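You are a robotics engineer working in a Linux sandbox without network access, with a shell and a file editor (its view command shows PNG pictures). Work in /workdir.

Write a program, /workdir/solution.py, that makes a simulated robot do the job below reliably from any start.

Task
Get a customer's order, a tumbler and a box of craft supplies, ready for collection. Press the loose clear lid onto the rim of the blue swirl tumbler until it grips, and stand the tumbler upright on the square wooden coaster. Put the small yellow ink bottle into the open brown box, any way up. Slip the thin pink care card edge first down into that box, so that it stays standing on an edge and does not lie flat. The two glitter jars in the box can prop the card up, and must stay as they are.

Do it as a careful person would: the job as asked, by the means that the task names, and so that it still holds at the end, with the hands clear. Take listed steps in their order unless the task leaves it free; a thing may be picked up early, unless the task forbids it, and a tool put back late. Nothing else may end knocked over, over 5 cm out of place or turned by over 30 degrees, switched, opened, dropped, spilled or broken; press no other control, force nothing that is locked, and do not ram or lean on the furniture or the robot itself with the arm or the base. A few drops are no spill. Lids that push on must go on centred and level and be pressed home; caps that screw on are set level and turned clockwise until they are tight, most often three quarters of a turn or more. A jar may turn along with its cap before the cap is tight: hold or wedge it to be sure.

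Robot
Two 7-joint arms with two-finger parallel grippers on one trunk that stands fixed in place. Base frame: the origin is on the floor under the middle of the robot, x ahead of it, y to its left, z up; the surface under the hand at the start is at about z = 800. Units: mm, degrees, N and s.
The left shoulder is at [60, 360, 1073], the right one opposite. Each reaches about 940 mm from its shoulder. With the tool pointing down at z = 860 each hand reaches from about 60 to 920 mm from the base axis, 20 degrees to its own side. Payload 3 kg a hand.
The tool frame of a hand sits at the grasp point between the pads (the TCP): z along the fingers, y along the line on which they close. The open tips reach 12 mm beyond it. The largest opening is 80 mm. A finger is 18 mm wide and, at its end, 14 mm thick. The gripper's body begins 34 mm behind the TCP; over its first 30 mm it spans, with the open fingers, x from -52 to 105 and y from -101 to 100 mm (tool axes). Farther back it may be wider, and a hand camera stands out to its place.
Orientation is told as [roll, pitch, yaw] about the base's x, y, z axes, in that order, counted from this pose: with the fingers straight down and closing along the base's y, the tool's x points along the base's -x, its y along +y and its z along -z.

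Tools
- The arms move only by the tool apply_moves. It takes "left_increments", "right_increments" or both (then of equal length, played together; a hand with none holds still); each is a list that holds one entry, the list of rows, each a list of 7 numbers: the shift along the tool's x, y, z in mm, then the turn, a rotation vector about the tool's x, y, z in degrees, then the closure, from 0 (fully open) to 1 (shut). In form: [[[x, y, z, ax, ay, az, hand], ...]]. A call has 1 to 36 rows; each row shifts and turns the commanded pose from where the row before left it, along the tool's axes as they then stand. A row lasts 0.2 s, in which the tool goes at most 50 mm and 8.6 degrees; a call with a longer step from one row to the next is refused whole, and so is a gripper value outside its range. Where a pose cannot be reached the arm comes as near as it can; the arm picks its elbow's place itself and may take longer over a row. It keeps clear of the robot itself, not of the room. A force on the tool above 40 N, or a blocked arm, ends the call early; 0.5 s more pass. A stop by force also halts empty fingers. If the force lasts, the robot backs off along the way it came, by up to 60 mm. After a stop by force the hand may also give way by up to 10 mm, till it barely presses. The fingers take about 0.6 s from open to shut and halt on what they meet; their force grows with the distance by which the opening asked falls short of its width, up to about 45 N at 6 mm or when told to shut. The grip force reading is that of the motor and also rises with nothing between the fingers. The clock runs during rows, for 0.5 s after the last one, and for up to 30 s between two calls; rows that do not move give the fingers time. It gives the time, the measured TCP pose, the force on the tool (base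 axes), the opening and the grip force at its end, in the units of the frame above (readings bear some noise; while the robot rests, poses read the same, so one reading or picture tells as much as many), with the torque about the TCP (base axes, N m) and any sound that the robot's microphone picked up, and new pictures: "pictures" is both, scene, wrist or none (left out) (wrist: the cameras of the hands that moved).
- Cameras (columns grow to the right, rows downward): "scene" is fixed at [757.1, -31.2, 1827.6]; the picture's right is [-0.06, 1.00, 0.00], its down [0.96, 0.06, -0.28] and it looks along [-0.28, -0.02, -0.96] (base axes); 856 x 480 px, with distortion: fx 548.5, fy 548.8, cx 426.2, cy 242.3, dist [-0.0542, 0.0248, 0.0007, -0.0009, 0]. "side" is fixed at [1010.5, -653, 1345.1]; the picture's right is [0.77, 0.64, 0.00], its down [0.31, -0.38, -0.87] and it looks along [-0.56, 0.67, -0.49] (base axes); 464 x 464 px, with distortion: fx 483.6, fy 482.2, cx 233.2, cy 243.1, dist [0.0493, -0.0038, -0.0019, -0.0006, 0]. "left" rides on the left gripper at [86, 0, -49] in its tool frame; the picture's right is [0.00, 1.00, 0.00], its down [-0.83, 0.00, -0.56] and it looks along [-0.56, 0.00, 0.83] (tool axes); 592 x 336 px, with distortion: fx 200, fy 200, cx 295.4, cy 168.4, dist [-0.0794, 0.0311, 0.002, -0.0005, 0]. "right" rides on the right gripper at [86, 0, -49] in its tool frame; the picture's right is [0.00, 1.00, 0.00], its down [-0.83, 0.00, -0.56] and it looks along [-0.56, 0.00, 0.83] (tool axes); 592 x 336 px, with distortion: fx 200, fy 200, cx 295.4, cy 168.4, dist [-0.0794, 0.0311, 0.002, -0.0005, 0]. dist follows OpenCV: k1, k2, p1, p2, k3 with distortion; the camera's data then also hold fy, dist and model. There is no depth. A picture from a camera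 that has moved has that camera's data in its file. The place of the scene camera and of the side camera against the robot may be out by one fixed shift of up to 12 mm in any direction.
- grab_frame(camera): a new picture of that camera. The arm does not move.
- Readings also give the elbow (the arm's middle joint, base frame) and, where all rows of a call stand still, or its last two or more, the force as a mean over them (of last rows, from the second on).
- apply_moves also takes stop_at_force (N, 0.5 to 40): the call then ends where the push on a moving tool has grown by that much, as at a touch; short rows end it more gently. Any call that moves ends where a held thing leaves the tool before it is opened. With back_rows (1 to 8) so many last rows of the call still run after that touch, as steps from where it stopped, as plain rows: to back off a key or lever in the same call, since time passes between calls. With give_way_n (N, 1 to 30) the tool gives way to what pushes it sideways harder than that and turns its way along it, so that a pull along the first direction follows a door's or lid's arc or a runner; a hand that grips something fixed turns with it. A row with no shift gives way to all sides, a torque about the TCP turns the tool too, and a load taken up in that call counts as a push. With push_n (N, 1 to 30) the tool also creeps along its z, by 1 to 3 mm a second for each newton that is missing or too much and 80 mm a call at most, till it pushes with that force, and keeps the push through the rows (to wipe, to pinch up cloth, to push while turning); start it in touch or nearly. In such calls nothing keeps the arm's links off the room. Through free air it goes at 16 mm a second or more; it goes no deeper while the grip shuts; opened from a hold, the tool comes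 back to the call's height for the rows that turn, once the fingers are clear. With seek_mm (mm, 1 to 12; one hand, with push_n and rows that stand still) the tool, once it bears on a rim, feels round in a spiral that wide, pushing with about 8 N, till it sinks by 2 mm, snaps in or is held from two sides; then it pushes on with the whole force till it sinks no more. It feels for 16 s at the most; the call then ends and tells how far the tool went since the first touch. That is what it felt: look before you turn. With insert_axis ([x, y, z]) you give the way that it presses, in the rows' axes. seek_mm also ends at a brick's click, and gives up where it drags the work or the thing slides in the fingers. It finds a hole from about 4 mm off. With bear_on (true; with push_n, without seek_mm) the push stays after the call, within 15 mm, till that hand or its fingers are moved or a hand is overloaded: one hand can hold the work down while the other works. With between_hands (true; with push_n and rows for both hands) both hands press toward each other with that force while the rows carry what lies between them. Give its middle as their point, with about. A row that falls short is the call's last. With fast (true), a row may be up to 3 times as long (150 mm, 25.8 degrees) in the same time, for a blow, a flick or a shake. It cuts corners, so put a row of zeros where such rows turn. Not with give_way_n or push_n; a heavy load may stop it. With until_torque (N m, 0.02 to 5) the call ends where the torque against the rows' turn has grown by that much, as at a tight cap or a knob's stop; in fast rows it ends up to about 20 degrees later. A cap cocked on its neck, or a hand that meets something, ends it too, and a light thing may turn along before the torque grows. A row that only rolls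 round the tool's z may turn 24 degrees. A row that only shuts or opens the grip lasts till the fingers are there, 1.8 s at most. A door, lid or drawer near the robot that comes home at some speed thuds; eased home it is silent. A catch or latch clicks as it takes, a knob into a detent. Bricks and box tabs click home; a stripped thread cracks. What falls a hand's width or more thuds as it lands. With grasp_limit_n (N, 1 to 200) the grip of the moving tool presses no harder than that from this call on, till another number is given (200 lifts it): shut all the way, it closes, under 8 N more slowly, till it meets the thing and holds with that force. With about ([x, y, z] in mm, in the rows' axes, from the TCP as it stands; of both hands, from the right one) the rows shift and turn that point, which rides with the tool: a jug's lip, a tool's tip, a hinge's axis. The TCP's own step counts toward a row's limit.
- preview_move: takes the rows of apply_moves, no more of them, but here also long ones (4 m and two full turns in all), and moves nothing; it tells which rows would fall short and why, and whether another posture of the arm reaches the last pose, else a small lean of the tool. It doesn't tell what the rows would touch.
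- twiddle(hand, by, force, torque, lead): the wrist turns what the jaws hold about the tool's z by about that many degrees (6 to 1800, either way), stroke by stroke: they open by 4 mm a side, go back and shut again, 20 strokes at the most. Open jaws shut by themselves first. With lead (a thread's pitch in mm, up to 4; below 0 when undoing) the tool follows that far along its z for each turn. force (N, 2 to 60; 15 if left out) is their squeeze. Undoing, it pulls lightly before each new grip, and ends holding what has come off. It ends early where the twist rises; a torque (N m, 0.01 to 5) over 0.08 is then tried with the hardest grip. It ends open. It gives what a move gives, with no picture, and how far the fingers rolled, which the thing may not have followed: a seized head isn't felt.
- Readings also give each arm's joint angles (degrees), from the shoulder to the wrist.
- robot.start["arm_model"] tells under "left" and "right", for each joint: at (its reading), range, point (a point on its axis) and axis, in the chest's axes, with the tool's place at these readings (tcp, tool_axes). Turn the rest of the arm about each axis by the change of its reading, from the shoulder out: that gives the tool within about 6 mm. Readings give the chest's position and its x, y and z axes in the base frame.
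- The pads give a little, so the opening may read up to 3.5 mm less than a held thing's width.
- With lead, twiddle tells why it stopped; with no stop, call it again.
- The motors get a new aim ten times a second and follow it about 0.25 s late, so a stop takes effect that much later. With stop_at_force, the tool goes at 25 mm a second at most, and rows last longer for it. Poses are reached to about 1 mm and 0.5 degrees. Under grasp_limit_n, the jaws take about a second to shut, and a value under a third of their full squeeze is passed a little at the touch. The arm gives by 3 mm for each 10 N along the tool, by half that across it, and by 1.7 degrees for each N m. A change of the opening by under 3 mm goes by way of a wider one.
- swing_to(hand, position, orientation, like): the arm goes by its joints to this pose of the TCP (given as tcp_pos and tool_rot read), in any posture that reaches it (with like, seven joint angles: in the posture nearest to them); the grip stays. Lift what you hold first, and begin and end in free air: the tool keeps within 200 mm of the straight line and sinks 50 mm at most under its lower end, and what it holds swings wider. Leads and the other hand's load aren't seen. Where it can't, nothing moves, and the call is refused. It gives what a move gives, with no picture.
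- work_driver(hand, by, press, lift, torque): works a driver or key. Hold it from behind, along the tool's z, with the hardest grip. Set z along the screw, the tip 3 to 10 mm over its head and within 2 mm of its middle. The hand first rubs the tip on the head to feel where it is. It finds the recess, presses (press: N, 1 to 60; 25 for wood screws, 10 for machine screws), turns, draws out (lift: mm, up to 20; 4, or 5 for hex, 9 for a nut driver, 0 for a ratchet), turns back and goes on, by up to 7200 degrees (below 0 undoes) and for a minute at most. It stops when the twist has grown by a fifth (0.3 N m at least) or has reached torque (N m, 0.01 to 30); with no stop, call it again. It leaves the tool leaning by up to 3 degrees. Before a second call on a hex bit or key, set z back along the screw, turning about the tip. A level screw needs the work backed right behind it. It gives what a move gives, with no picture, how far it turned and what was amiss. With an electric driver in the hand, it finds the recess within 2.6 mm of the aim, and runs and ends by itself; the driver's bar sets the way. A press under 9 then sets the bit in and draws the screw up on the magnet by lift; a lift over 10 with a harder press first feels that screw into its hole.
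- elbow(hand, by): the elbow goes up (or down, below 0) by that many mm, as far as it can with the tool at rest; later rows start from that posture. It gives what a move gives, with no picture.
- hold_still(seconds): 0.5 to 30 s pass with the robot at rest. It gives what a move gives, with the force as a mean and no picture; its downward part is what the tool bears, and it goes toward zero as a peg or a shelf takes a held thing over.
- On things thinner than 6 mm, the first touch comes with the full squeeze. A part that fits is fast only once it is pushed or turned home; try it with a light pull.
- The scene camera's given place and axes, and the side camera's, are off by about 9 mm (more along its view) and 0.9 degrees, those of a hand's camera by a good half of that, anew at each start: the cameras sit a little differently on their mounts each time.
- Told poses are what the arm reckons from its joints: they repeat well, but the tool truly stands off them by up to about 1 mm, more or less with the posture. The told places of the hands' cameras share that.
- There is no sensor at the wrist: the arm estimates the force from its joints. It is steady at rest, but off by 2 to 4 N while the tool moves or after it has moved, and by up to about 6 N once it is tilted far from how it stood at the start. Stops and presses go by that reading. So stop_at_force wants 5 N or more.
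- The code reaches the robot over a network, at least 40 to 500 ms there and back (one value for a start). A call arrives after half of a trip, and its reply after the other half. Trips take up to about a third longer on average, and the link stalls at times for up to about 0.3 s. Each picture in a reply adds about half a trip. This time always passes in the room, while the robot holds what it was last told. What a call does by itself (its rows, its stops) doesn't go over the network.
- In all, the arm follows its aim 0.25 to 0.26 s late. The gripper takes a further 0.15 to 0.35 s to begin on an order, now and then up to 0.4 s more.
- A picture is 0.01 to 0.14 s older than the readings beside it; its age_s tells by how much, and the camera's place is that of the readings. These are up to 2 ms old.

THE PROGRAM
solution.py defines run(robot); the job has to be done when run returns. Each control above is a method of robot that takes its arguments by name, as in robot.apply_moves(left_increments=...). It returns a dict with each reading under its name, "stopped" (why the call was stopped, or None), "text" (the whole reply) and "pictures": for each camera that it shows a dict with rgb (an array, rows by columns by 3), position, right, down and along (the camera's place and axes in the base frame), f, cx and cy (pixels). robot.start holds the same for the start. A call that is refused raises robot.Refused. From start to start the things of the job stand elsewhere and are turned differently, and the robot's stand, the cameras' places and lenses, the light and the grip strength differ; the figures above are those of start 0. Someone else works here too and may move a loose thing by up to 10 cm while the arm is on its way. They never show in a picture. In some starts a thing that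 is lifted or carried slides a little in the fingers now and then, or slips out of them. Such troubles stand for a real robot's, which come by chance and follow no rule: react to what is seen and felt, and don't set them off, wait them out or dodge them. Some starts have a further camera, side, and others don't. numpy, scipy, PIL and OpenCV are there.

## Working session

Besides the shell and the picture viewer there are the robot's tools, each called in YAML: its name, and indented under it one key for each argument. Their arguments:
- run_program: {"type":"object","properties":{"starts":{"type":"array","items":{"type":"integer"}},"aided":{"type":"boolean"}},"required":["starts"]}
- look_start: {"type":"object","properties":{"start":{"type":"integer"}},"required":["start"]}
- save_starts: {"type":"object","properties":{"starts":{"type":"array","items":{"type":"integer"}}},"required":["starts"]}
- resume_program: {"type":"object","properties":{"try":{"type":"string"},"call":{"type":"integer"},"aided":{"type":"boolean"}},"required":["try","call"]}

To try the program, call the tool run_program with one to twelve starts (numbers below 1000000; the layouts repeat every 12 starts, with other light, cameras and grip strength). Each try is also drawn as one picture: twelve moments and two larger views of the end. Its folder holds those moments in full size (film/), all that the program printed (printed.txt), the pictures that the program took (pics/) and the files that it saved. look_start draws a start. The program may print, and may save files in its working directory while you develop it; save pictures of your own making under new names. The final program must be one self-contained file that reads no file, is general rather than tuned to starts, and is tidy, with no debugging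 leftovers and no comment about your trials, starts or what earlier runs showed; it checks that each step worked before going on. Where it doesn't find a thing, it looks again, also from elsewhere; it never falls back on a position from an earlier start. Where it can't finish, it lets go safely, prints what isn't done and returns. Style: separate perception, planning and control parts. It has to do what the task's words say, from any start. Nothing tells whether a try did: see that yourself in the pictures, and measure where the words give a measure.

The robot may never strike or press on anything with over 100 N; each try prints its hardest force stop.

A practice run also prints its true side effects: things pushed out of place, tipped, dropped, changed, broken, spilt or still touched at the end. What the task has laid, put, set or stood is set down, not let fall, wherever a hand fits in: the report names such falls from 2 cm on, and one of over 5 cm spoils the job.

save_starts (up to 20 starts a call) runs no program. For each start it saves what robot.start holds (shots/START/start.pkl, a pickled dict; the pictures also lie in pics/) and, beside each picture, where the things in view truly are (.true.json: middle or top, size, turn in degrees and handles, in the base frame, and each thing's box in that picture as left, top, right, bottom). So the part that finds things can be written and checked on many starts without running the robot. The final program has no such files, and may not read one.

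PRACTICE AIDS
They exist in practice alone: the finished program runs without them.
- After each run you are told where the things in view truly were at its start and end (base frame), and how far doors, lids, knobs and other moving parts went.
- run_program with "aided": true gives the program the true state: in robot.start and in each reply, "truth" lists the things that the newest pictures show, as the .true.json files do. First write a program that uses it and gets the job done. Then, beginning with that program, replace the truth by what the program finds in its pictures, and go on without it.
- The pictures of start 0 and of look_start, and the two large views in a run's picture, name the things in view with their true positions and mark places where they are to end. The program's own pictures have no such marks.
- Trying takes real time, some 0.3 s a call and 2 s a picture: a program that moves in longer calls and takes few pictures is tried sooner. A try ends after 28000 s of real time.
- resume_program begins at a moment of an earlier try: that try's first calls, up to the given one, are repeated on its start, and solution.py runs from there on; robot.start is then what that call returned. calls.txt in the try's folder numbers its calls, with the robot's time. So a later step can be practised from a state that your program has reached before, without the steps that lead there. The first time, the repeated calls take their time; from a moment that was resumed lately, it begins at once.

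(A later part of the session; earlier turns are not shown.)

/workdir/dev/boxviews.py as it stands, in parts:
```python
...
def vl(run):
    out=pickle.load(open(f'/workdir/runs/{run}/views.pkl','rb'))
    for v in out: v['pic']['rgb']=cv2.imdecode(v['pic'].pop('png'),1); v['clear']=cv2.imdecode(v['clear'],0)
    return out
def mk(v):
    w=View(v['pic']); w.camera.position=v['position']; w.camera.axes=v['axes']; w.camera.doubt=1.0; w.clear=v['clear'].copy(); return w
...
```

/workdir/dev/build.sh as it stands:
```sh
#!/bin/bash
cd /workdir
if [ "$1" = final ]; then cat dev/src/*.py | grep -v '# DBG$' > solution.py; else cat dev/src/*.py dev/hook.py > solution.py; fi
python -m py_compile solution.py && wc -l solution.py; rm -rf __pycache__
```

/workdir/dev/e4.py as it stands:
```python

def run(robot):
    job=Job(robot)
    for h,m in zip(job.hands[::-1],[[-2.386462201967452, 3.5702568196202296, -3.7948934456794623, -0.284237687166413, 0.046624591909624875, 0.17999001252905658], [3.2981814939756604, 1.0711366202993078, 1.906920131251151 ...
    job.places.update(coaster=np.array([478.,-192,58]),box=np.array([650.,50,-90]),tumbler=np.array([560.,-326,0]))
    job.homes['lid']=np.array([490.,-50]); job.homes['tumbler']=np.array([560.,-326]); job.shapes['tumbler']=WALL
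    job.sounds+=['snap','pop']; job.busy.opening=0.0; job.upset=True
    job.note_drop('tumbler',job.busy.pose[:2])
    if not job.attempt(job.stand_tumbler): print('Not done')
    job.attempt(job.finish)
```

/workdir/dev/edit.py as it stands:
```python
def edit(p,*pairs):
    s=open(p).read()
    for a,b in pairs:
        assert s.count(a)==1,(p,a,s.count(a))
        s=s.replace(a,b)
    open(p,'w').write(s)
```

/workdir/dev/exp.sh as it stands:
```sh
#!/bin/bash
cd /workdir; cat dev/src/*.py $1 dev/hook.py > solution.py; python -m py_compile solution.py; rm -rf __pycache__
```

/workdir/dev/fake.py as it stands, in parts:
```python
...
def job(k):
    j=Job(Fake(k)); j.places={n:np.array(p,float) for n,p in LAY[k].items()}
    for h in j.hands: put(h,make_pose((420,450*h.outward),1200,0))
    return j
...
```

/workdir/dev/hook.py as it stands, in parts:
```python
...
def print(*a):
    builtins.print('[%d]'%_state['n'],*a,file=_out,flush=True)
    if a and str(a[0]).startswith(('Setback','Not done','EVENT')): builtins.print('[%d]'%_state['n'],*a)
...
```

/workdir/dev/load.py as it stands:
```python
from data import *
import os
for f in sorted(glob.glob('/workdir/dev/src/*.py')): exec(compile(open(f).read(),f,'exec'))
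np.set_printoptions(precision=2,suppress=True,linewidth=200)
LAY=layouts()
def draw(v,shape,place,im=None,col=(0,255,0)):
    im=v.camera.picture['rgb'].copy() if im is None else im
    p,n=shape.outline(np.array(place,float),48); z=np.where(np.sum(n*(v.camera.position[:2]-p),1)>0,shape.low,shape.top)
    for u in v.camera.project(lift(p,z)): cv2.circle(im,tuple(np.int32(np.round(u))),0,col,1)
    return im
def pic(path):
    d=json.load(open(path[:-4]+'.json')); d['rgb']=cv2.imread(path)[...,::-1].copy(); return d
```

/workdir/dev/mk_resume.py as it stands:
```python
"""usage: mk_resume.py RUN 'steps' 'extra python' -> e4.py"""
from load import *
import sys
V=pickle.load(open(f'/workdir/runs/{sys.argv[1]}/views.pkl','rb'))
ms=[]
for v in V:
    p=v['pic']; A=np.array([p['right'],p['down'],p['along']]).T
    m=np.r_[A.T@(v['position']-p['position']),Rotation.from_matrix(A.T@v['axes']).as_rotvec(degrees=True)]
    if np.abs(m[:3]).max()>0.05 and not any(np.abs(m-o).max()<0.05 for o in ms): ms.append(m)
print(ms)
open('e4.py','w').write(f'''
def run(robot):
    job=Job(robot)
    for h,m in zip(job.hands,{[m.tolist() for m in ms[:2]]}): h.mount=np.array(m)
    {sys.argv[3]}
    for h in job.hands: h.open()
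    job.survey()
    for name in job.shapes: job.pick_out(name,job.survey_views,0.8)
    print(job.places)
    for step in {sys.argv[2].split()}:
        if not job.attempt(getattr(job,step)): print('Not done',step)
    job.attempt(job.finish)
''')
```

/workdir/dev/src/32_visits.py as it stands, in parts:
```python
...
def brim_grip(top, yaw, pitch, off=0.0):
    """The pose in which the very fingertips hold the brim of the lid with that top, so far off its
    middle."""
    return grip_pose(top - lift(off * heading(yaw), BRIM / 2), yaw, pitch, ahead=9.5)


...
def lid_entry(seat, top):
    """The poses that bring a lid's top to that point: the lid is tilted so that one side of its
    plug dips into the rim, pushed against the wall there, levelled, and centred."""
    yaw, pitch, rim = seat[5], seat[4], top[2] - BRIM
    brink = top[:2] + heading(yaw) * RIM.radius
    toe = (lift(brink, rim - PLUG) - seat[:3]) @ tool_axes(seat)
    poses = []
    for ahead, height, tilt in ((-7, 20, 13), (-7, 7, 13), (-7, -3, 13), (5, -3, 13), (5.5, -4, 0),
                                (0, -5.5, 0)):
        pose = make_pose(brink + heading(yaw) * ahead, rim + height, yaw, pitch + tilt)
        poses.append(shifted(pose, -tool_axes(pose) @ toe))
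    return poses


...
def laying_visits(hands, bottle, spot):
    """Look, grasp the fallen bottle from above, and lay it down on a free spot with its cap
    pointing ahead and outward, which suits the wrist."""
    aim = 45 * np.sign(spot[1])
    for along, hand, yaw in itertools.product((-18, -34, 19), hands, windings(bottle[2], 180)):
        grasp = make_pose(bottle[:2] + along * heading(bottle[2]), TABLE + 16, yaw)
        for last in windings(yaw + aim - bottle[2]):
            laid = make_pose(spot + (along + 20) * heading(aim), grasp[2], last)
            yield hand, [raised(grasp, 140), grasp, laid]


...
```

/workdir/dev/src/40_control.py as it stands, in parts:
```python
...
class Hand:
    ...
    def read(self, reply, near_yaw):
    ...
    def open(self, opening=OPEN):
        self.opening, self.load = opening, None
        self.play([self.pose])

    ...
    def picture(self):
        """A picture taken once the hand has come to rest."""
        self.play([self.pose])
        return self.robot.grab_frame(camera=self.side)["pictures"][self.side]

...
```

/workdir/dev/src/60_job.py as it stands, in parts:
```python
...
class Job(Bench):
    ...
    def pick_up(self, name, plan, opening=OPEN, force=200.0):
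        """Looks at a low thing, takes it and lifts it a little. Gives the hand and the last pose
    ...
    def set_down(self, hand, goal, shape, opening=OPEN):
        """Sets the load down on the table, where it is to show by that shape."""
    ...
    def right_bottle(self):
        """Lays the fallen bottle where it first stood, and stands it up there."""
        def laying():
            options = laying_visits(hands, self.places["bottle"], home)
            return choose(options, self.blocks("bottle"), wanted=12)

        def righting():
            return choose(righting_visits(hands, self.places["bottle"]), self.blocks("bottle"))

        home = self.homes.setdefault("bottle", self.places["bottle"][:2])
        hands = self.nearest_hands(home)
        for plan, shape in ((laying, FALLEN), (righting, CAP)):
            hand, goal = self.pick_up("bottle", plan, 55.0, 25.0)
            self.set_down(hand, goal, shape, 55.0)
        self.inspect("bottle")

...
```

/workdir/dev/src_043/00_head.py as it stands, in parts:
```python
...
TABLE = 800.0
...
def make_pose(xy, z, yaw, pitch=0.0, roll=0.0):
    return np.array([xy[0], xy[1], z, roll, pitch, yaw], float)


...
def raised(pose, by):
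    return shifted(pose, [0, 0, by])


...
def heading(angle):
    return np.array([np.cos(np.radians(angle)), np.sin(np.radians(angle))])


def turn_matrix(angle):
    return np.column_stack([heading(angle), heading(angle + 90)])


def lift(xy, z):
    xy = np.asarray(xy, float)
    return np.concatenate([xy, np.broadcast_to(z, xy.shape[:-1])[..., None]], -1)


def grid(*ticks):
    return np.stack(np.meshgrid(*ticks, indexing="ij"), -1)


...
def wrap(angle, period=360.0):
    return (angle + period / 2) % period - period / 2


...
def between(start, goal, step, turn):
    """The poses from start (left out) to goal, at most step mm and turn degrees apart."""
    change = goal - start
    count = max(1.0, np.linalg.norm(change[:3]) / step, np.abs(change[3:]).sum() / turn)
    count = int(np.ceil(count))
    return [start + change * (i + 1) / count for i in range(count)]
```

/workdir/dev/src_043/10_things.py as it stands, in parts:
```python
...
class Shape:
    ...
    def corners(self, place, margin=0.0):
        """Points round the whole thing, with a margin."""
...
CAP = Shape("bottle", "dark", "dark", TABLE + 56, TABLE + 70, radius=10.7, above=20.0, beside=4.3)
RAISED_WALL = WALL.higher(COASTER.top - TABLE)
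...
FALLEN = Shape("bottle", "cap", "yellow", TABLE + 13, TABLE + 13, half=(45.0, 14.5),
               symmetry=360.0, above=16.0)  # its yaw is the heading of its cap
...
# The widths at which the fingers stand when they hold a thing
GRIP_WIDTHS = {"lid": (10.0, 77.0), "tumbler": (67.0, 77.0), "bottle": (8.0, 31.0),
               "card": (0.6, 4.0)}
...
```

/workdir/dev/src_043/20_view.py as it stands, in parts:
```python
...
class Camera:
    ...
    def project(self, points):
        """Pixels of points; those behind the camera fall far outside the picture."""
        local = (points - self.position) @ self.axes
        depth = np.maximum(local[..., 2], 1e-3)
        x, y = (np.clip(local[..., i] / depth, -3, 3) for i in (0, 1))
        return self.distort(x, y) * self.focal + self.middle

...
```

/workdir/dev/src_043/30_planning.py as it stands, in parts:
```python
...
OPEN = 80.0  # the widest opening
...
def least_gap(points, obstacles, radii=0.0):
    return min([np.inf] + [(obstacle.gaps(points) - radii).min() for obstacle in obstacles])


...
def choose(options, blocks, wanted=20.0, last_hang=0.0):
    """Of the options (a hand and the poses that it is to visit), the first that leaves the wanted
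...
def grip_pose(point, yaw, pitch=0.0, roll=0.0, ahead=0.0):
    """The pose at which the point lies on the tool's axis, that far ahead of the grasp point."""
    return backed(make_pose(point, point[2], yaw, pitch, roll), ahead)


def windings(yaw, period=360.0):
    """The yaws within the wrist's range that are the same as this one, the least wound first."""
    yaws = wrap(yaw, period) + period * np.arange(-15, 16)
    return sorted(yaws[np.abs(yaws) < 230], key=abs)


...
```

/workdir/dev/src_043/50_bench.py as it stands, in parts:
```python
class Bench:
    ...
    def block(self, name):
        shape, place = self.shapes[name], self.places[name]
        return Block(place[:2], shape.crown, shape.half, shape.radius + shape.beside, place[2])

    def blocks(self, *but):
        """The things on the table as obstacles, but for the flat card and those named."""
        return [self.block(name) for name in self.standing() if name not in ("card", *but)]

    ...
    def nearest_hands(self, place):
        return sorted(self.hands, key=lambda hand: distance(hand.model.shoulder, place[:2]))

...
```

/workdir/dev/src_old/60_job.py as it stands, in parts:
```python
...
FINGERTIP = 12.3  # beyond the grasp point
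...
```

```bash
cd /workdir; awk -F'[][]' '$2>=138 && $2<=186' runs/049_start120/trace.txt | cut -c1-180; echo; grep -B8 -A6 "limit" runs/049_start125/trace.txt | cut -c1-180; echo; awk -F'[][]' '$2>=66 && $2<=84' runs/049_start122/trace.txt | cut -c1-150; echo;  awk -F'[][]' '$2>=66 && $2<=81' runs/049_start123/trace.txt | cut -c1-150
```

```text
[144]       true bottle [670. 240. 863.   0.   0.]  in left [-0.5  0.4 21.1] w 21.8
[145]       true bottle [766. 228. 814.  89.  91.] 
[145]        apply_moves stopped: stopped in row 8 (left hand): the held thing left the tool; the commanded pose is now the measured one heard: thud, thud
[145] EVENT thud, thud stopped in row 8 (left hand): the held thing left the tool; the commanded pose is now the measured one
[145] Setback: the bottle has slipped out of the hand.
[148]    at left [ 694.1   -1.  1038.3    0.1  -19.9    0.1] [ 38.  26.  -7.  94. -10.  44.  38.]
[150]    see box brown 888.0 (array([749.3,  -1. ,  90.4]), 'q 0.99', 'err', array([-0.7, -1. ]))
[151]    at left [ 753.9   59.  1037.5    0.   -20.1    0.5] [31. 30. -7. 87. -7. 45. 30.]
[156]    at right [ 754.7  -62.1 1034.8   -0.5  -19.8    0.3] [ 16.  30.  10.  87. -19.  47.  35.]
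[165]    pick bottle 3 ('cap', 813.0, array([767.8, 230.3,  -5.8])) true [766. 228. 814.  89.  91.]
[166]    at left [767.5 230.3 972.    0.    0.1  -0.1] [ 22.  37. -16.  81.  10.  64.   5.]
[168]    see bottle cap 813.0 (array([768.5, 228. ,  -9.3]), 'q 1.00', 'err', array([ 2.5, -0. ]))
[170] Setback: no way to reach the place was found.
[175]    at right [ 694.6   -1.3 1038.     0.1  -20.1    0.2] [ 17.  26.  16.  94. -24.  46.  45.]
[177]    see box brown 888.0 (array([749.3,   0.3,  90.3]), 'q 0.97', 'err', array([-0.7,  0.3]))
[180]    at left [769.4 229.  972.9   0.1   0.2   0.3] [ 23.  38. -17.  80.  11.  64.   5.]
[182]    see bottle cap 813.0 (array([769.1, 227.7,  -9.3]), 'q 1.00', 'err', array([ 3.1, -0.3]))
[185] Setback: no way to reach the place was found.

[193]       true card [ 528.  201.  801. -154.    0.]  in left [-2.6 -1.2 13.4] w 79.9
[197]    see card pink 802.0 (array([527.8, 202.7, 205.4]), 'q 1.00', 'err', array([0.8, 0.7]))
[197] card at [527.8 202.7 205.4] goal [527.  203.5  28. ] True
[198]    at left [550.1 214.1 924.7   0.1  -0.   25.5] [ 36.   7. -20. 134.   4.  39.  40.]
[200]    see card pink 802.0 (array([527.7, 203.1, 205.5]), 'q 1.00', 'err', array([0.7, 1.1]))
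[204]    refit card [-0.3 -0.2  0. ] q 1.00 shown 0.72 borne 1.00 err [0.4 0.8]
[205]        apply_moves stopped: stopped in row 8 (left hand): the force on the tool changed by as much as was asked; the commanded pose now lies on the row's line, as far along a
[207]       true card [ 493.  202.  801. -153.    0.]  in left [19.  -3.8 13.3] w 30.0
[207]        apply_moves stopped: stopped in row 6 (left hand): the force on the tool passed its limit at 40 N (the readings are from after the stop); the commanded pose is now the
[211]    see card pink 802.0 (array([493.3, 202.5, 206.7]), 'q 1.00', 'err', array([0.3, 0.5]))
[211] card at [493.3 202.5 206.7] goal [477.  203.5  28. ] False
[212]    at left [515.4 213.5 924.1   0.3   0.2  26.7] [ 41.   2. -24. 141.   1.  38.  44.]
[214]    see card pink 802.0 (array([493.3, 202.4, 206.7]), 'q 1.00', 'err', array([0.3, 0.4]))
[218]    refit card [-0.1  0.1 -0. ] q 1.00 shown 0.72 borne 1.00 err [0.2 0.5]
[219]        apply_moves stopped: stopped in row 8 (left hand): the force on the tool changed by as much as was asked; the commanded pose now lies on the row's line, as far along a

[69]       true lid [ 540. -100.  827.  -90.    0.]  in right [ 1.5 -0.1 13. ] w 73.9
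[70]       true lid [ 489. -403. 1052.  -90.   13.]  in right [ 1.4 -0.1 12.6] w 73.9
[70]    at right [ 493.3 -402.9 1063.9    0.3   13.5    0.2] [-21. -11.  15. 130.   2.  75.  -7.]
[72]    refit tumbler [0. 0. 0.] q 0.00 shown 0.00 borne 0.00 err [1.5 1.4]
[73]       true lid [ 488. -402. 1040.  -90.   13.]  in right [ 2.3 -0.3 13.5] w 73.9
[74]       true tumbler [ 496. -402.  909.   42.    1.]  in right [  4.3  -2.7 127.9] w 73.9
[74]       true lid [ 499. -401. 1024.  -90.    3.]  in right [ 1.5 -0.3 12.9] w 73.9
[74]        apply_moves stopped: stopped in row 28 (right hand): the force on the tool changed by as much as was asked; the commanded pose now lies on
[74] seat [ 5.9  0.7  4.   0.7 -0.2 -0.1]
[75]       true tumbler [ 493. -403.  908.   42.    0.] 
[75]       true lid [ 499. -402. 1036.  -90.    3.]  in right [ 1.8 -0.4 12.6] w 73.9
[76]       true lid [ 489. -402. 1039.  -90.   10.]  in right [ 1.1 -0.1 13.5] w 73.9
[77]       true lid [ 499. -401. 1024.  -90.    4.]  in right [ 1.9  0.2 13.2] w 73.9
[77]        apply_moves stopped: stopped in row 27 (right hand): the force on the tool changed by as much as was asked; the commanded pose now lies on
[77] seat [6.4 0.3 4.3 0.3 0.1 0.2]
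[78]       true lid [ 499. -401. 1035.  -90.    4.]  in right [ 1.8  0.4 13.5] w 73.9
[79]       true lid [ 488. -402. 1039.  -90.    9.]  in right [ 1.2 -0.4 13.6] w 73.9
[80]       true lid [ 490. -401. 1039.  -90.    9.]  in right [ 1.4  0.1 13.8] w 73.9
[81]       true lid [ 489. -402. 1040.  -90.    9.]  in right [ 0.8 -0.3 13.4] w 73.9
[82]       true lid [ 500. -402. 1024.  -90.    5.]  in right [ 1.3 -0.2 13. ] w 73.9
[82]        apply_moves stopped: stopped in row 27 (right hand): the force on the tool changed by as much as was asked; the commanded pose now lies on
[82] seat [ 6.9 -0.3  4.1  0.3  0.6 -0.1]
[83]       true lid [ 500. -402. 1035.  -90.    5.]  in right [ 1.3 -0.2 12.9] w 73.9
[83] Setback: the lid does not go into the rim.
[84]       true lid [539. -98. 836. -90.   5.]  in right [ 0.8 -0.1 13. ] w 73.9
[84]    at right [539.9 -97.9 849.   -0.1   0.3   0.4] [ -0.  23.  28. 127. -20.  34.  42.]

[67]    refit tumbler [-0.3 -1.1  0. ] q 0.00 shown 0.17 borne 1.00 err [-1.1 -0.5]
[68]       true lid [ 543. -283. 1040.  -91.   13.]  in right [-1.2  0.1 12.3] w 73.6
[69]       true tumbler [ 547. -287.  909.   21.    1.]  in right [  1.2  -1.7 127.1] w 73.6
[69]       true lid [ 549. -288. 1024.  -90.    1.]  in right [-1.1  0.4 12.1] w 73.6
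[69]        apply_moves stopped: stopped in row 29 (right hand): the force on the tool changed by as much as was asked; the commanded pose now lies on
[69] seat [ 2.7 -2.4  3.7  0.7 -0.1  0.1]
[70]       true tumbler [ 546. -286.  908.   21.    0.] 
[70]       true lid [ 549. -289. 1035.  -90.    1.]  in right [-0.5 -0.3 12.1] w 73.6
[71]       true lid [ 542. -282. 1041.  -91.   12.]  in right [-0.7  0.4 12.2] w 73.6
[74]       true tumbler [ 548. -287.  909.   21.    1.]  in right [  2.9  -1.3 127. ] w 73.6
[74]       true lid [ 550. -288. 1024.  -90.    3.]  in right [-0.4  0.2 12. ] w 73.6
[74]        apply_moves stopped: stopped in row 28 (right hand): the force on the tool changed by as much as was asked; the commanded pose now lies on
[74] seat [ 4.3 -2.6  3.6  0.4 -0.6  0.1]
[75]       true tumbler [ 546. -286.  908.   21.    0.] 
[75]       true lid [ 550. -290. 1035.  -90.    2.]  in right [-1.7  0.2 12.5] w 73.6
[76]       true lid [ 543. -282. 1040.  -91.   11.]  in right [-1.  -0.2 12.4] w 73.6
[79]       true lid [ 551. -290. 1024.  -90.    1.]  in right [-1.4 -0.  12.4] w 73.6
[79]        apply_moves stopped: stopped in row 27 (right hand): the force on the tool changed by as much as was asked; the commanded pose now lies on
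[79] seat [ 5.1 -4.   4.   0.1  1.4  0.4]
[80]       true lid [ 551. -290. 1038.  -90.    1.]  in right [-1.3  0.3 12.7] w 73.6
[80] Setback: the lid does not go into the rim.
[81]       true lid [ 540. -150.  836.  -90.    2.]  in right [-1.7  0.3 12.3] w 73.6
[81]    at right [ 538.6 -149.1  848.3    0.1    0.3  -44.9] [  7.  18.  16. 133.  -9.  30.  75.]
```

View /workdir/runs/049_start120/film.png

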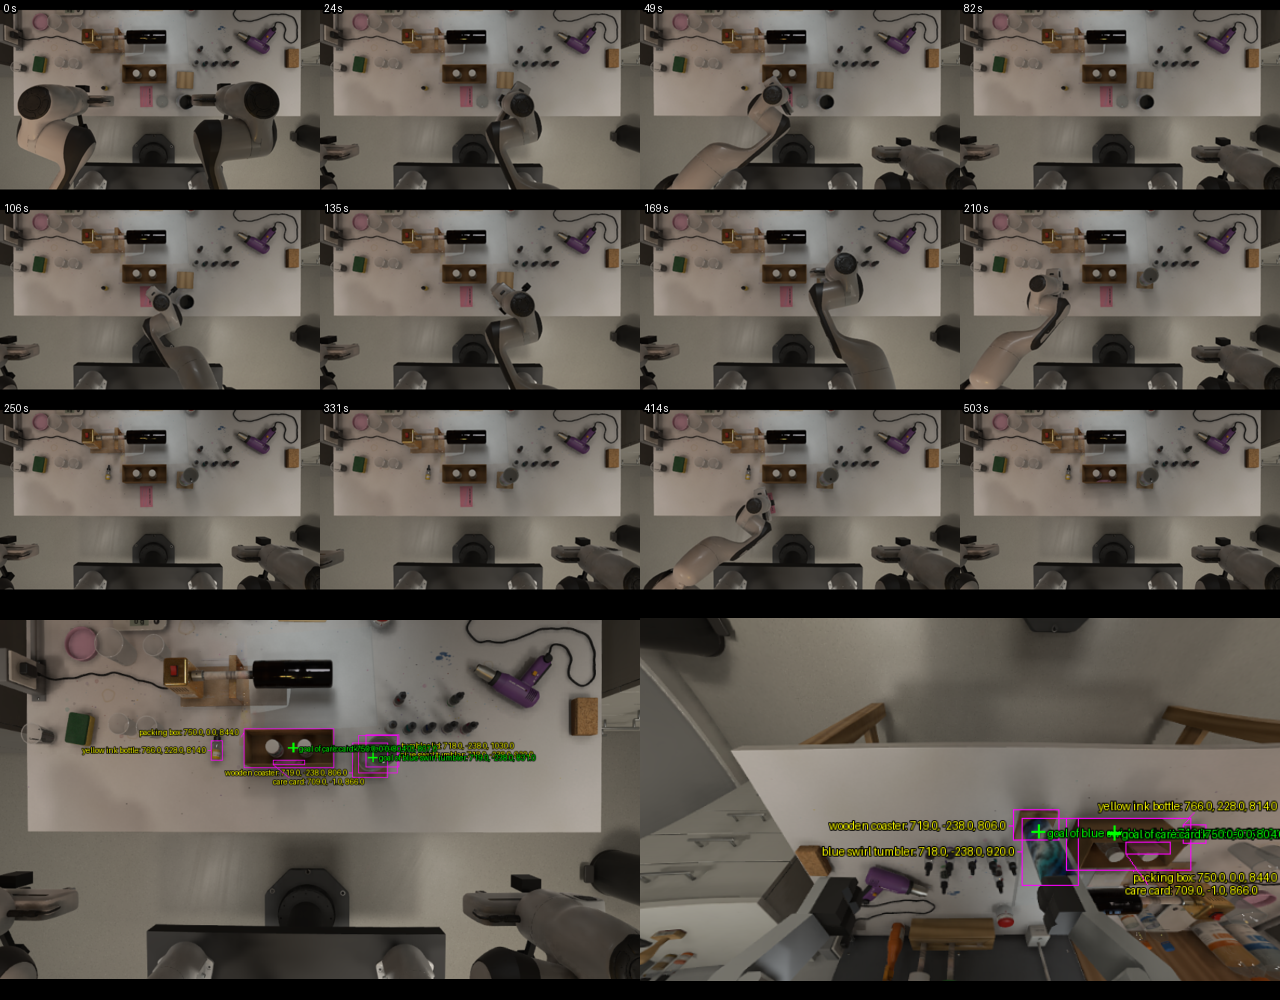

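```bash
cd /workdir/dev && cat boxviews.py | head -30; python - <<'EOF'
from boxviews import *
V=vl('049_start120')
v=[x for x in V if x['n']==168][0]
w=mk(v); rgb=w.camera.picture['rgb']
# rectify on plane z=814.5 along the bottle's axis
yaw=-6
cells=grid(np.arange(-30,30,0.1),np.arange(-60,60,0.1))[...,::-1]@turn_matrix(yaw).T+np.array([766.,228])
px=w.camera.project(lift(cells,814.5)).astype(np.float32)
im=cv2.remap(rgb,px[...,0],px[...,1],cv2.INTER_CUBIC)
im=np.clip(im*1.5,0,255).astype(np.uint8)
for x in range(0,1200,100): cv2.line(im,(x,0),(x,20),(255,0,0),1); cv2.putText(im,str(x//10-60),(x+2,35),0,0.5,(255,0,0))
for y in range(0,600,50): cv2.line(im,(0,y),(20,y),(255,0,0),1)
cv2.imwrite('m.png',im[...,::-1]); print(w.camera.position)
EOF
cd ..; for r in runs/03[3-9]_* runs/04[0-9]_*; do n=$(grep -c "] seat " $r/trace.txt 2>/dev/null); m=$(grep -c "] seated" $r/trace.txt 2>/dev/null); echo "$r $n $m"; done | awk '{t[$2-$3]++; if($2>$3) print} END{for(k in t) print k,t[k]}'; grep -o '"name": "yellow ink bottle"[^}]*}' shots/0/pics/*scene*.true.json | head -2;  grep -o '"name": "ink bottle cap"[^}]*}' shots/0/pics/*scene*.true.json | head -1
```

```text
from load import *
import sys
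def vl(run):
    out=pickle.load(open(f'/workdir/runs/{run}/views.pkl','rb'))
    for v in out: v['pic']['rgb']=cv2.imdecode(v['pic'].pop('png'),1); v['clear']=cv2.imdecode(v['clear'],0)
    return out
def mk(v):
    w=View(v['pic']); w.camera.position=v['position']; w.camera.axes=v['axes']; w.camera.doubt=1.0; w.clear=v['clear'].copy(); return w
def tile(ims,cols,out='/workdir/dev/m.png'):
    while len(ims)%cols: ims.append(np.zeros_like(ims[0]))
    cv2.imwrite(out,np.vstack([np.hstack(ims[i:i+cols]) for i in range(0,len(ims),cols)])[...,::-1])
if __name__=='__main__':
    ims=[]
    for run,idx in (('023_start41',(2,-1)),('023_start34',(-1,)),('023_start36',(-1,))):
        V=[v for v in vl(run) if v['shape']=='box' and not v.get('refit')]
        for i in idx: ims.append(cv2.resize(V[i]['pic']['rgb'][30:230,146:446],None,fx=2,fy=2,interpolation=cv2.INTER_CUBIC))
    tile(ims,2)
[ 675.17  223.57 1028.14]
runs/049_start122 4 1
runs/049_start123 4 1
0 48
3 2
"name": "yellow ink bottle", "centre": [670.0, 240.0, 843.0], "size": [29.0, 29.0, 86.0], "yaw": 0.0, "tilt": 0, "foot_top_z": [800.0, 886.0], "box": [574, 363, 593, 381]}
"name": "ink bottle cap", "centre": [670.0, 240.0, 873.0], "size": [22.0, 21.0, 34.0], "yaw": 0.0, "tilt": 0, "foot_top_z": [856.0, 890.0], "box": [584, 364, 599, 378]}
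```

View /workdir/dev/m.png

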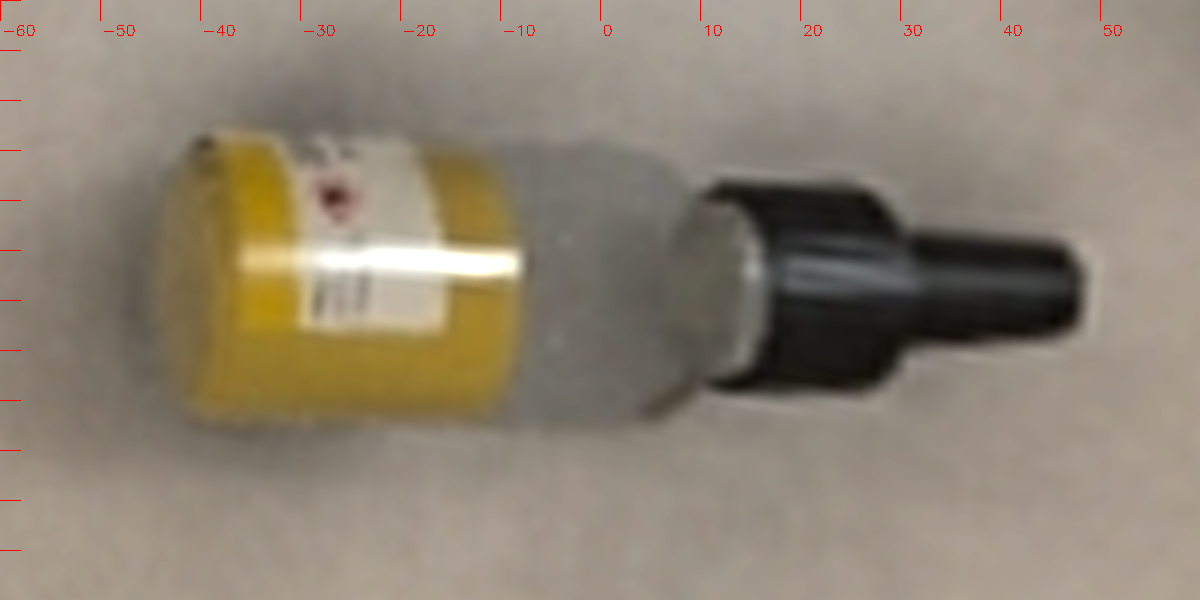

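```bash
cd /workdir/dev && python - <<'EOF'
from edit import edit
edit('src/32_visits.py',
('''    """Look, grasp the fallen bottle from above, and lay it down on a free spot with its cap
    pointing ahead and outward, which suits the wrist."""
    aim = 45 * np.sign(spot[1])
    for along, hand, yaw in itertools.product((-18, -34, 19), hands, windings(bottle[2], 180)):
        grasp = make_pose(bottle[:2] + along * heading(bottle[2]), TABLE + 16, yaw)
        for last in windings(yaw + aim - bottle[2]):
            laid = make_pose(spot + (along + 20) * heading(aim), grasp[2], last)
            yield hand, [raised(grasp, 140), grasp, laid]
''','''    """Look, grasp the fallen bottle, and lay it down on a free spot with its cap pointing ahead
    and outward, which suits the wrist. Where there is no room to grasp it across, the fingertips
    pinch it between its bottom and the top of its cap, just clear of the nozzle."""
    aim = 45 * np.sign(spot[1])
    grips = [(along, 0, 0, 1.5) for along in (-18, -34, 19)]
    grips += [(-10, 90, pitch, FINGERTIP + 6.3) for pitch in (0, 20, -20, 35, -35)]
    for (along, turn, pitch, ahead), hand in itertools.product(grips, hands):
        points = lift([bottle[:2] + along * heading(bottle[2]), spot + (along + 20) * heading(aim)],
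                      TABLE + FALLEN.half[1])
        for yaw in windings(bottle[2] + turn, 180):
            grasp = grip_pose(points[0], yaw, pitch, ahead=ahead)
            for last in windings(yaw + aim - bottle[2]):
                yield hand, [raised(grasp, 140), grasp, grip_pose(points[1], last, pitch, ahead=ahead)]
'''),
('''                yield hand, [raised(grasp, 140), grasp, grip_pose(points[1], last, pitch, ahead=ahead)]
''','''                laid = grip_pose(points[1], last, pitch, ahead=ahead)
                yield hand, [raised(grasp, 140), grasp, laid]
'''))
edit('src/10_things.py',('"bottle": (8.0, 31.0)','"bottle": (8.0, 74.0)'))
edit('src/60_job.py',
('''        for plan, shape in ((laying, FALLEN), (righting, CAP)):
            hand, goal = self.pick_up("bottle", plan, 55.0, 25.0)
            self.set_down(hand, goal, shape, 55.0)
''','''        for plan, shape, opening in ((laying, FALLEN, OPEN), (righting, CAP, 55.0)):
            hand, goal = self.pick_up("bottle", plan, opening, 25.0)
            self.set_down(hand, goal, shape, opening)
'''))
EOF
./build.sh >/dev/null; cat load.py | head -20; cat > t_botmap.py <<'EOF'
from fake import *
for k in (0,9):
  j=job(k); box=j.places['box']; home=j.places['bottle'][:2].copy(); j.shapes['bottle']=FALLEN
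  j.shapes['tumbler']=RAISED_WALL; j.places['tumbler']=j.places['coaster'].copy(); j.places.pop('lid')
  print(k,box)
  for off in ((0,145),(10,165),(0,190),(16,228),(-70,80),(-95,60),(-130,40),(-60,170)):
    row=''
    for yaw in range(0,360,45):
      b=np.r_[box[:2]+off,yaw]; j.places['bottle']=b
      if least_gap(FALLEN.corners(b),[j.block('box')])<0: row+='    x    '; continue
      try:
        h,st=choose(laying_visits(j.nearest_hands(home),b,home),j.blocks('bottle'),wanted=12)
        row+=' %s%3d/%3d'%(h.side[0],wrap(st[1][5]-yaw,180),st[1][4])
      except Setback: row+='  FAIL   '
    print(off,row,flush=True)
EOF
time python t_botmap.py
```

```text
from data import *
import os
for f in sorted(glob.glob('/workdir/dev/src/*.py')): exec(compile(open(f).read(),f,'exec'))
np.set_printoptions(precision=2,suppress=True,linewidth=200)
LAY=layouts()
def draw(v,shape,place,im=None,col=(0,255,0)):
    im=v.camera.picture['rgb'].copy() if im is None else im
    p,n=shape.outline(np.array(place,float),48); z=np.where(np.sum(n*(v.camera.position[:2]-p),1)>0,shape.low,shape.top)
    for u in v.camera.project(lift(p,z)): cv2.circle(im,tuple(np.int32(np.round(u))),0,col,1)
    return im
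def pic(path):
    d=json.load(open(path[:-4]+'.json')); d['rgb']=cv2.imread(path)[...,::-1].copy(); return d
0 [750.   0. -90.]
(0, 145)  l-90/-35    x        x        x      FAIL       x        x        x    
(10, 165)  l-90/-35    x        x        x      FAIL       x        x        x    
(0, 190)  l-90/  0 l-90/ 35 l  0/  0  FAIL    l-90/ 35 l  0/  0 l  0/  0 l-90/ 35
(16, 228)  l-90/  0 l  0/  0 l  0/  0 l  0/  0 l-90/ 20 l  0/  0 l  0/  0 l  0/  0
(-70, 80)     x        x     l-90/-35    x        x        x      FAIL       x    
(-95, 60)  l  0/  0  FAIL    l-90/-20  FAIL    l  0/  0  FAIL    l-90/-20  FAIL   
(-130, 40)  l  0/  0 l-90/-20 l-90/  0 l-90/ 35 l  0/  0  FAIL    l-90/ 20 l-90/ 20
(-60, 170)  l-90/-20 l-90/ 35 l  0/  0 l  0/  0 l-90/ 35 l-90/ 35 l  0/  0 l  0/  0
9 [650.  50. -90.]
(0, 145)  l-90/-35    x        x        x      FAIL       x        x        x    
(10, 165)  l-90/-35    x        x        x     l-90/ 35    x        x        x    
(0, 190)  l-90/  0 l-90/ 35 l  0/  0 l-90/ 35 l-90/ 35 l  0/  0 l  0/  0 l-90/ 35
(16, 228)  l-90/  0 l  0/  0 l  0/  0 l  0/  0 l-90/ 20 l  0/  0 l  0/  0 l  0/  0
(-70, 80)     x        x      FAIL       x        x        x      FAIL       x    
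(-95, 60)  l  0/  0  FAIL    l-90/-20  FAIL    l  0/  0  FAIL    l-90/ 35  FAIL   
(-130, 40)  l  0/  0 l-90/-20 l-90/  0 l-90/ 35 l  0/  0 l-90/ 35 l-90/ 20 l-90/ 20
(-60, 170)  l-90/-20 l-90/ 35 l  0/  0 l  0/  0 l-90/ 35 l-90/ 35 l  0/  0 l  0/  0
real	0m6.628s
user	0m6.675s
sys	0m0.077s
```

```bash
cd /workdir/dev && python mk_resume.py 049_start120 'pack_bottle' "job.homes['bottle']=np.array([670.,240]); job.dropped['bottle']=np.array([720.,180]); job.shapes['tumbler']=RAISED_WALL; job.shapes.pop('lid')" && grep -m3 "   at " ../runs/049_start120/trace.txt && ./exp.sh dev/e4.py; cat e4.py | cut -c1-150
```

```text
[array([ -6.55,  -1.75, -11.88,   0.31,   0.65,   0.33]), array([4.24, 1.36, 6.1 , 0.44, 0.26, 0.07])]
[10]    at right [ 588.4 -212.6 1159.8    0.     0.     0. ] [  8.  -2.   8. 108.   0.  74.  15.]
[13]    at right [ 589.7 -225.2 1060.2    0.2   -0.2  -45.1] [  7.   0.   8. 120.  -0.  60.  60.]
[16]    at right [ 587.  -222.5 1059.8    0.2    0.2   60.4] [  8.   0.   7. 120.   0.  60. -46.]

def run(robot):
    job=Job(robot)
    for h,m in zip(job.hands,[[-6.549226300871115, -1.7481196137343895, -11.875178507530737, 0.31009940555725496, 0.6519017456365426, 0.32551562849398
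    job.homes['bottle']=np.array([670.,240]); job.dropped['bottle']=np.array([720.,180]); job.shapes['tumbler']=RAISED_WALL; job.shapes.pop('lid')
    for h in job.hands: h.open()
    job.survey()
    for name in job.shapes: job.pick_out(name,job.survey_views,0.8)
    print(job.places)
    for step in ['pack_bottle']:
        if not job.attempt(getattr(job,step)): print('Not done',step)
    job.attempt(job.finish)
```

```bash
cd /workdir/dev && python - <<'EOF'
s=open('mk_resume.py').read()
s=s.replace("ms=[]\n","import re\nats=[(int(a),b) for a,b in re.findall(r'\\[(\\d+)\\]    at (\\w+)',open(f'/workdir/runs/{sys.argv[1]}/trace.txt').read())]\nmd={}\n")
s=s.replace("    if np.abs(m[:3]).max()>0.05 and not any(np.abs(m-o).max()<0.05 for o in ms): ms.append(m)\n","    if np.abs(m[:3]).max()>0.05 and not v.get('search'): md.setdefault([b for a,b in ats if a<=v['n']][-1],m)\nms=[md['right'],md['left']]\n")
open('mk_resume.py','w').write(s)
EOF
python mk_resume.py 049_start120 'pack_bottle' "job.homes['bottle']=np.array([670.,240]); job.dropped['bottle']=np.array([720.,180]); job.shapes['tumbler']=RAISED_WALL; job.shapes.pop('lid')" && ./exp.sh dev/e4.py
```

```text
[array([4.24, 1.36, 6.1 , 0.44, 0.26, 0.07]), array([ -6.55,  -1.75, -11.88,   0.31,   0.65,   0.33])]
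```

resume_program:
  try: "049_start120"
  call: 147
  aided: true

```text
start 120: the program ran to its end; ended at 389 s after 101 calls; force stops 0; side effects: ink yellow/cap was dropped, not set down; picture: runs/050_start120/film.png
truly, at the start (base frame, mm): blue swirl tumbler middle [591.0, -220.0, 908.0], turned 148.0 degrees; wooden coaster middle [719.0, -238.0, 806.0], turned -3.0 degrees; yellow ink bottle middle [670.0, 240.0, 843.0], turned 0.0 degrees; packing box middle [750.0, 0.0, 844.0], turned -90.0 degrees; care card middle [620.0, -3.0, 801.0], turned -179.0 degrees; gift carton top [750.0, 0.0, 804.0], turned -90.0 degrees; ink bottle cap middle [670.0, 240.0, 873.0], turned 0.0 degrees; lid middle [750.0, 45.0, 887.0], turned -90.0 degrees; ink bottle cap middle [815.0, -296.0, 873.0], turned -86.0 degrees; lid middle [750.0, -45.0, 887.0], turned -90.0 degrees; ink bottle cap middle [811.0, -351.0, 873.0], turned -71.0 degrees; glitter jar middle [750.0, 45.0, 847.0], turned -90.0 degrees; ink bottle cap middle [810.0, -408.0, 873.0], turned -70.0 degrees
truly, at the end (base frame, mm): blue swirl tumbler middle [718.0, -238.0, 920.0], turned 147.0 degrees; wooden coaster middle [719.0, -238.0, 806.0], turned -3.0 degrees; yellow ink bottle middle [749.0, 94.0, 847.0], turned -24.0 degrees; packing box middle [750.0, 0.0, 844.0], turned -90.0 degrees; care card middle [620.0, -3.0, 801.0], turned -179.0 degrees; gift carton top [750.0, 0.0, 804.0], turned -90.0 degrees; tumbler lid middle [718.0, -238.0, 1030.0], turned -91.0 degrees
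truly, parts that move: turner switch turns from -12 (shut) to 12 (open) degrees: -12 at the start, -12 to -12 on the way, -12 at the end; drive socket turns from 0 (shut) to 360 (open) degrees: 0 at the start, 0 to 0 on the way, 0 at the end
```

```bash
cd /workdir && cut -c1-150 runs/050_start120/trace.txt | grep -v "stopped: stopped in row" | sed -n 8,45p
```

```text
[15]    see bottle cap 813.0 (array([768.6, 228.1,  -9.3]), 'q 1.00', 'err', array([2.6, 0.1]))
[16]    at left [758.4 229.8 973.5   0.1   0.  -99.3] [-10.  37.  27.  84. -18.  63. -79.]
[18]    see bottle cap 813.0 (array([767. , 228. ,  -6.3]), 'q 1.00', 'err', array([1., 0.]))
[34]       true bottle [765. 227. 814.  84.  91.]  in left [-1.4  8.1 19.2] w 68.7
[36]       true bottle [765. 227. 833.  84.  91.]  in left [-1.4  7.9 20.2] w 68.7
[37]       true bottle [684. 252. 839. 138.  91.]  in left [-0.9  8.2 19.8] w 68.7
[37]    at left [677.5 246.9 858.8   0.1  -0.2 -45.4] [ -7.  31.  18. 110. -14.  41. -26.]
[38]       true bottle [684. 252. 814. 138.  91.]  in left [-1.8  8.  19.2] w 68.7
[39]       true bottle [682. 254. 814. 144.  91.]  in left [ 1.   8.  19.1] w 80.0
[42]    at left [697.8 269.3 959.9   0.4   0.1  48. ] [  1.  23.   7. 103.  -4.  54.  58.]
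[44]    see bottle cap 813.0 (array([683.8, 255.7,  41.9]), 'q 1.00', 'err', array([1.8, 1.7]))
[59]       true bottle [682. 254. 814. 153.  92.]  in left [17.6  0.8 20.5] w 20.9
[61]       true bottle [681. 254. 833. 152.  92.]  in left [17.5  1.2 21. ] w 20.9
[62]       true bottle [696. 271. 868. -24.   6.]  in left [18.7  0.3 20.5] w 20.9
[62]    at left [694.7 271.5 895.7  -0.2 -45.2 -30.1] [-38.  37.  42. 130. -14. -17. -26.]
[63]       true bottle [696. 271. 844. -24.   6.]  in left [18.6  0.1 20.9] w 20.9
[64]       true bottle [692. 274. 843. -24.   0.]  in left [22.7  0.8 18. ] w 54.8
[66]    at left [ 697.3  271.6 1030.    -0.1    0.1    0. ] [-30.  24.  44.  99. -18.  64.  19.]
[68]    see bottle dark 870.0 (array([691.5, 273.1,   0. ]), 'q 1.00', 'err', array([-0.5, -0.9]))
[69]    at left [691.9 272.5 964.5   0.1   0.1 -90. ] [-40.  35.  56. 104. -33.  60. -61.]
[71]    see bottle dark 870.0 (array([691.5, 274.4,  -0. ]), 'q 1.00', 'err', array([-0.5,  0.4]))
[86]       true bottle [691. 275. 863. -24.   0.]  in left [-0.1  0.1 21.4] w 21.2
[87]       true bottle [750.  92. 961. -24.   1.]  in left [-0.8 -0.  22.2] w 20.9
[87]    at left [750.   92.7 983.2   0.1   0.2 -89.8] [-10.  51.  50.  71. -38.  74. -51.]
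[89]    refit box [ 0.2  0.7 -0.2] q 0.83 shown 0.46 borne 1.00 err [-0.3 -0.3]
[90]       true bottle [749.  94. 956. -24.   1.]  in left [-0.2 -0.5 21.9] w 20.9
[91]       true bottle [749.  94. 847. -24.   1.]  in left [ 0.1  0.3 21.9] w 20.9
[91] bottle height 0.8999999999999773
[97]    at right [ 694.9   -1.4 1037.7    0.   -20.     0. ] [ 18.  26.  15.  93. -24.  46.  45.]
[99]    see box brown 888.0 (array([749.1,   0.4, -89.7]), 'q 0.97', 'err', array([-0.9,  0.4]))
[101] END {'tumbler': array([ 718., -238.,  920.,  147.,    0.]), 'coaster': array([ 719., -238.,  806.,   -3.,    0.]), 'bottle': array([749.,  94., 
```

```bash
cd /workdir && python - <<'EOF'
import glob,re,collections
c=collections.Counter()
for f in sorted(glob.glob('runs/03[3-9]_*/trace.txt')+glob.glob('runs/04*_*/trace.txt')):
    L=open(f).read().split('\n'); z=None
    for i,l in enumerate(L):
        if '] seat ' in l:
            prev=[x for x in L[max(0,i-8):i] if 'true lid' in x]
            vals=[[float(v) for v in re.search(r'true lid \[([^\]]*)\]',x).group(1).split()] for x in prev]
            near=[v for v in vals if 1034<v[2]<1046 and v[4]>7]
            ok=abs(float(l.split('[')[2].strip(']').split()[2]))<2
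            if near: c[(near[-1][2],near[-1][4],ok)]+=1
for k in sorted(c): print(k,c[k])
EOF
```

```text
(1038.0, 13.0, True) 2
(1039.0, 10.0, False) 1
(1039.0, 13.0, True) 13
(1040.0, 9.0, False) 1
(1040.0, 11.0, False) 1
(1040.0, 13.0, False) 2
(1040.0, 13.0, True) 21
(1040.0, 14.0, True) 2
(1041.0, 12.0, False) 1
(1041.0, 13.0, True) 4
```

```bash
cd /workdir/dev && python - <<'EOF'
from edit import edit
edit('src/32_visits.py',
('''    for ahead, height, tilt in ((-7, 20, 13), (-7, 7, 13), (-7, -3, 13), (5, -3, 13), (5.5, -4, 0),
                                (0, -5.5, 0)):
''','''    for ahead, height, tilt in ((-7, 20, 13), (-7, 7, 13), (-7, -4.7, 13), (5, -4.7, 13),
                                (5.5, -5, 0), (0, -5.5, 0)):
'''))
EOF
grep -n "def between" -A7 src/00_head.py; python - <<'EOF'
import os; os.chdir('/workdir/dev')
from load import *
top=np.array([500.,0,1025]); seat=brim_grip(top,0,0)
o,near,*way=lid_entry(seat,top); p=[near]
for g in way: p+=between(p[-1],g,1.5,1.3)
print(len(p)-1)
EOF
```

```text
110:def between(start, goal, step, turn):
111-    """The poses from start (left out) to goal, at most step mm and turn degrees apart."""
112-    change = goal - start
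113-    count = max(1.0, np.linalg.norm(change[:3]) / step, np.abs(change[3:]).sum() / turn)
114-    count = int(np.ceil(count))
115-    return [start + change * (i + 1) / count for i in range(count)]
30
```

```bash
cd /workdir/dev && ./build.sh final && awk 'length>100' ../solution.py | wc -l; grep -n "DBG\|print(" ../solution.py; python -m pyflakes ../solution.py 2>&1 | head; cp -r src src_051; cat t_plan2.py | head -50; nproc
```

```text
2082 solution.py
0
1563:                print(f"Setback: {setback}.")
2080:            print(f"Not done: {name}.")
2082:        print("Not done: drawing the hands clear.")
python3.13: No module named pyflakes
from load import *
class Fake:
    def __init__(s,k): s.start=pickle.load(open(f'/workdir/shots/{k}/start.pkl','rb'))
j=Job(Fake(1)); j.places={n:np.array(p,float) for n,p in LAY[1].items()}; P=j.places
h=j.hands[0]; h.pose=np.array([878.7,-265.4,960.8,0.2,-19.9,-0.1]); h.joints=h.model.solve(h.pose,np.array([-16,55,37,66,-40,50,25.]),40)
print(h.model.low,h.model.high)
for q in (at_height(h.pose,1093),make_pose((420,-450),1200,0)):
    for p in between(h.pose,q,40,7): h.joints=h.model.solve(p,h.joints,40)
    h.pose=q
print(h.joints)
P['tumbler'][:2]=521.9,62.6
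B=j.blocks('tumbler')
for hand,stops in tumbler_visits([h],WALL,P['tumbler'],P['coaster']):
    if stops[1][4]<45: continue
    route=[h.pose]
    for s in stops: route+=route_over(route[-1],s,B,205 if s is stops[-1] else 50)
    J=h.joints; worst=99; room=999
    for a,b in zip(route,route[1:]):
        for p in between(a,b,60,20):
            J=h.model.solve(p,J)
            if J is None: break
            sl=np.minimum(J-h.model.low,h.model.high-J)
            if sl.min()<worst: worst,wj,wp=sl.min(),J,p
            c,r=h.model.balls(J); room=min(room,gripper_gap(p,B),least_gap(c,B,r))
        if J is None: print('none at',p); break
    print(stops[1][5].round(),'slack %.0f room %.0f'%(worst,room),wj.round(),wp.round(),[h.model.may_reach(s) for s in stops])
2
```

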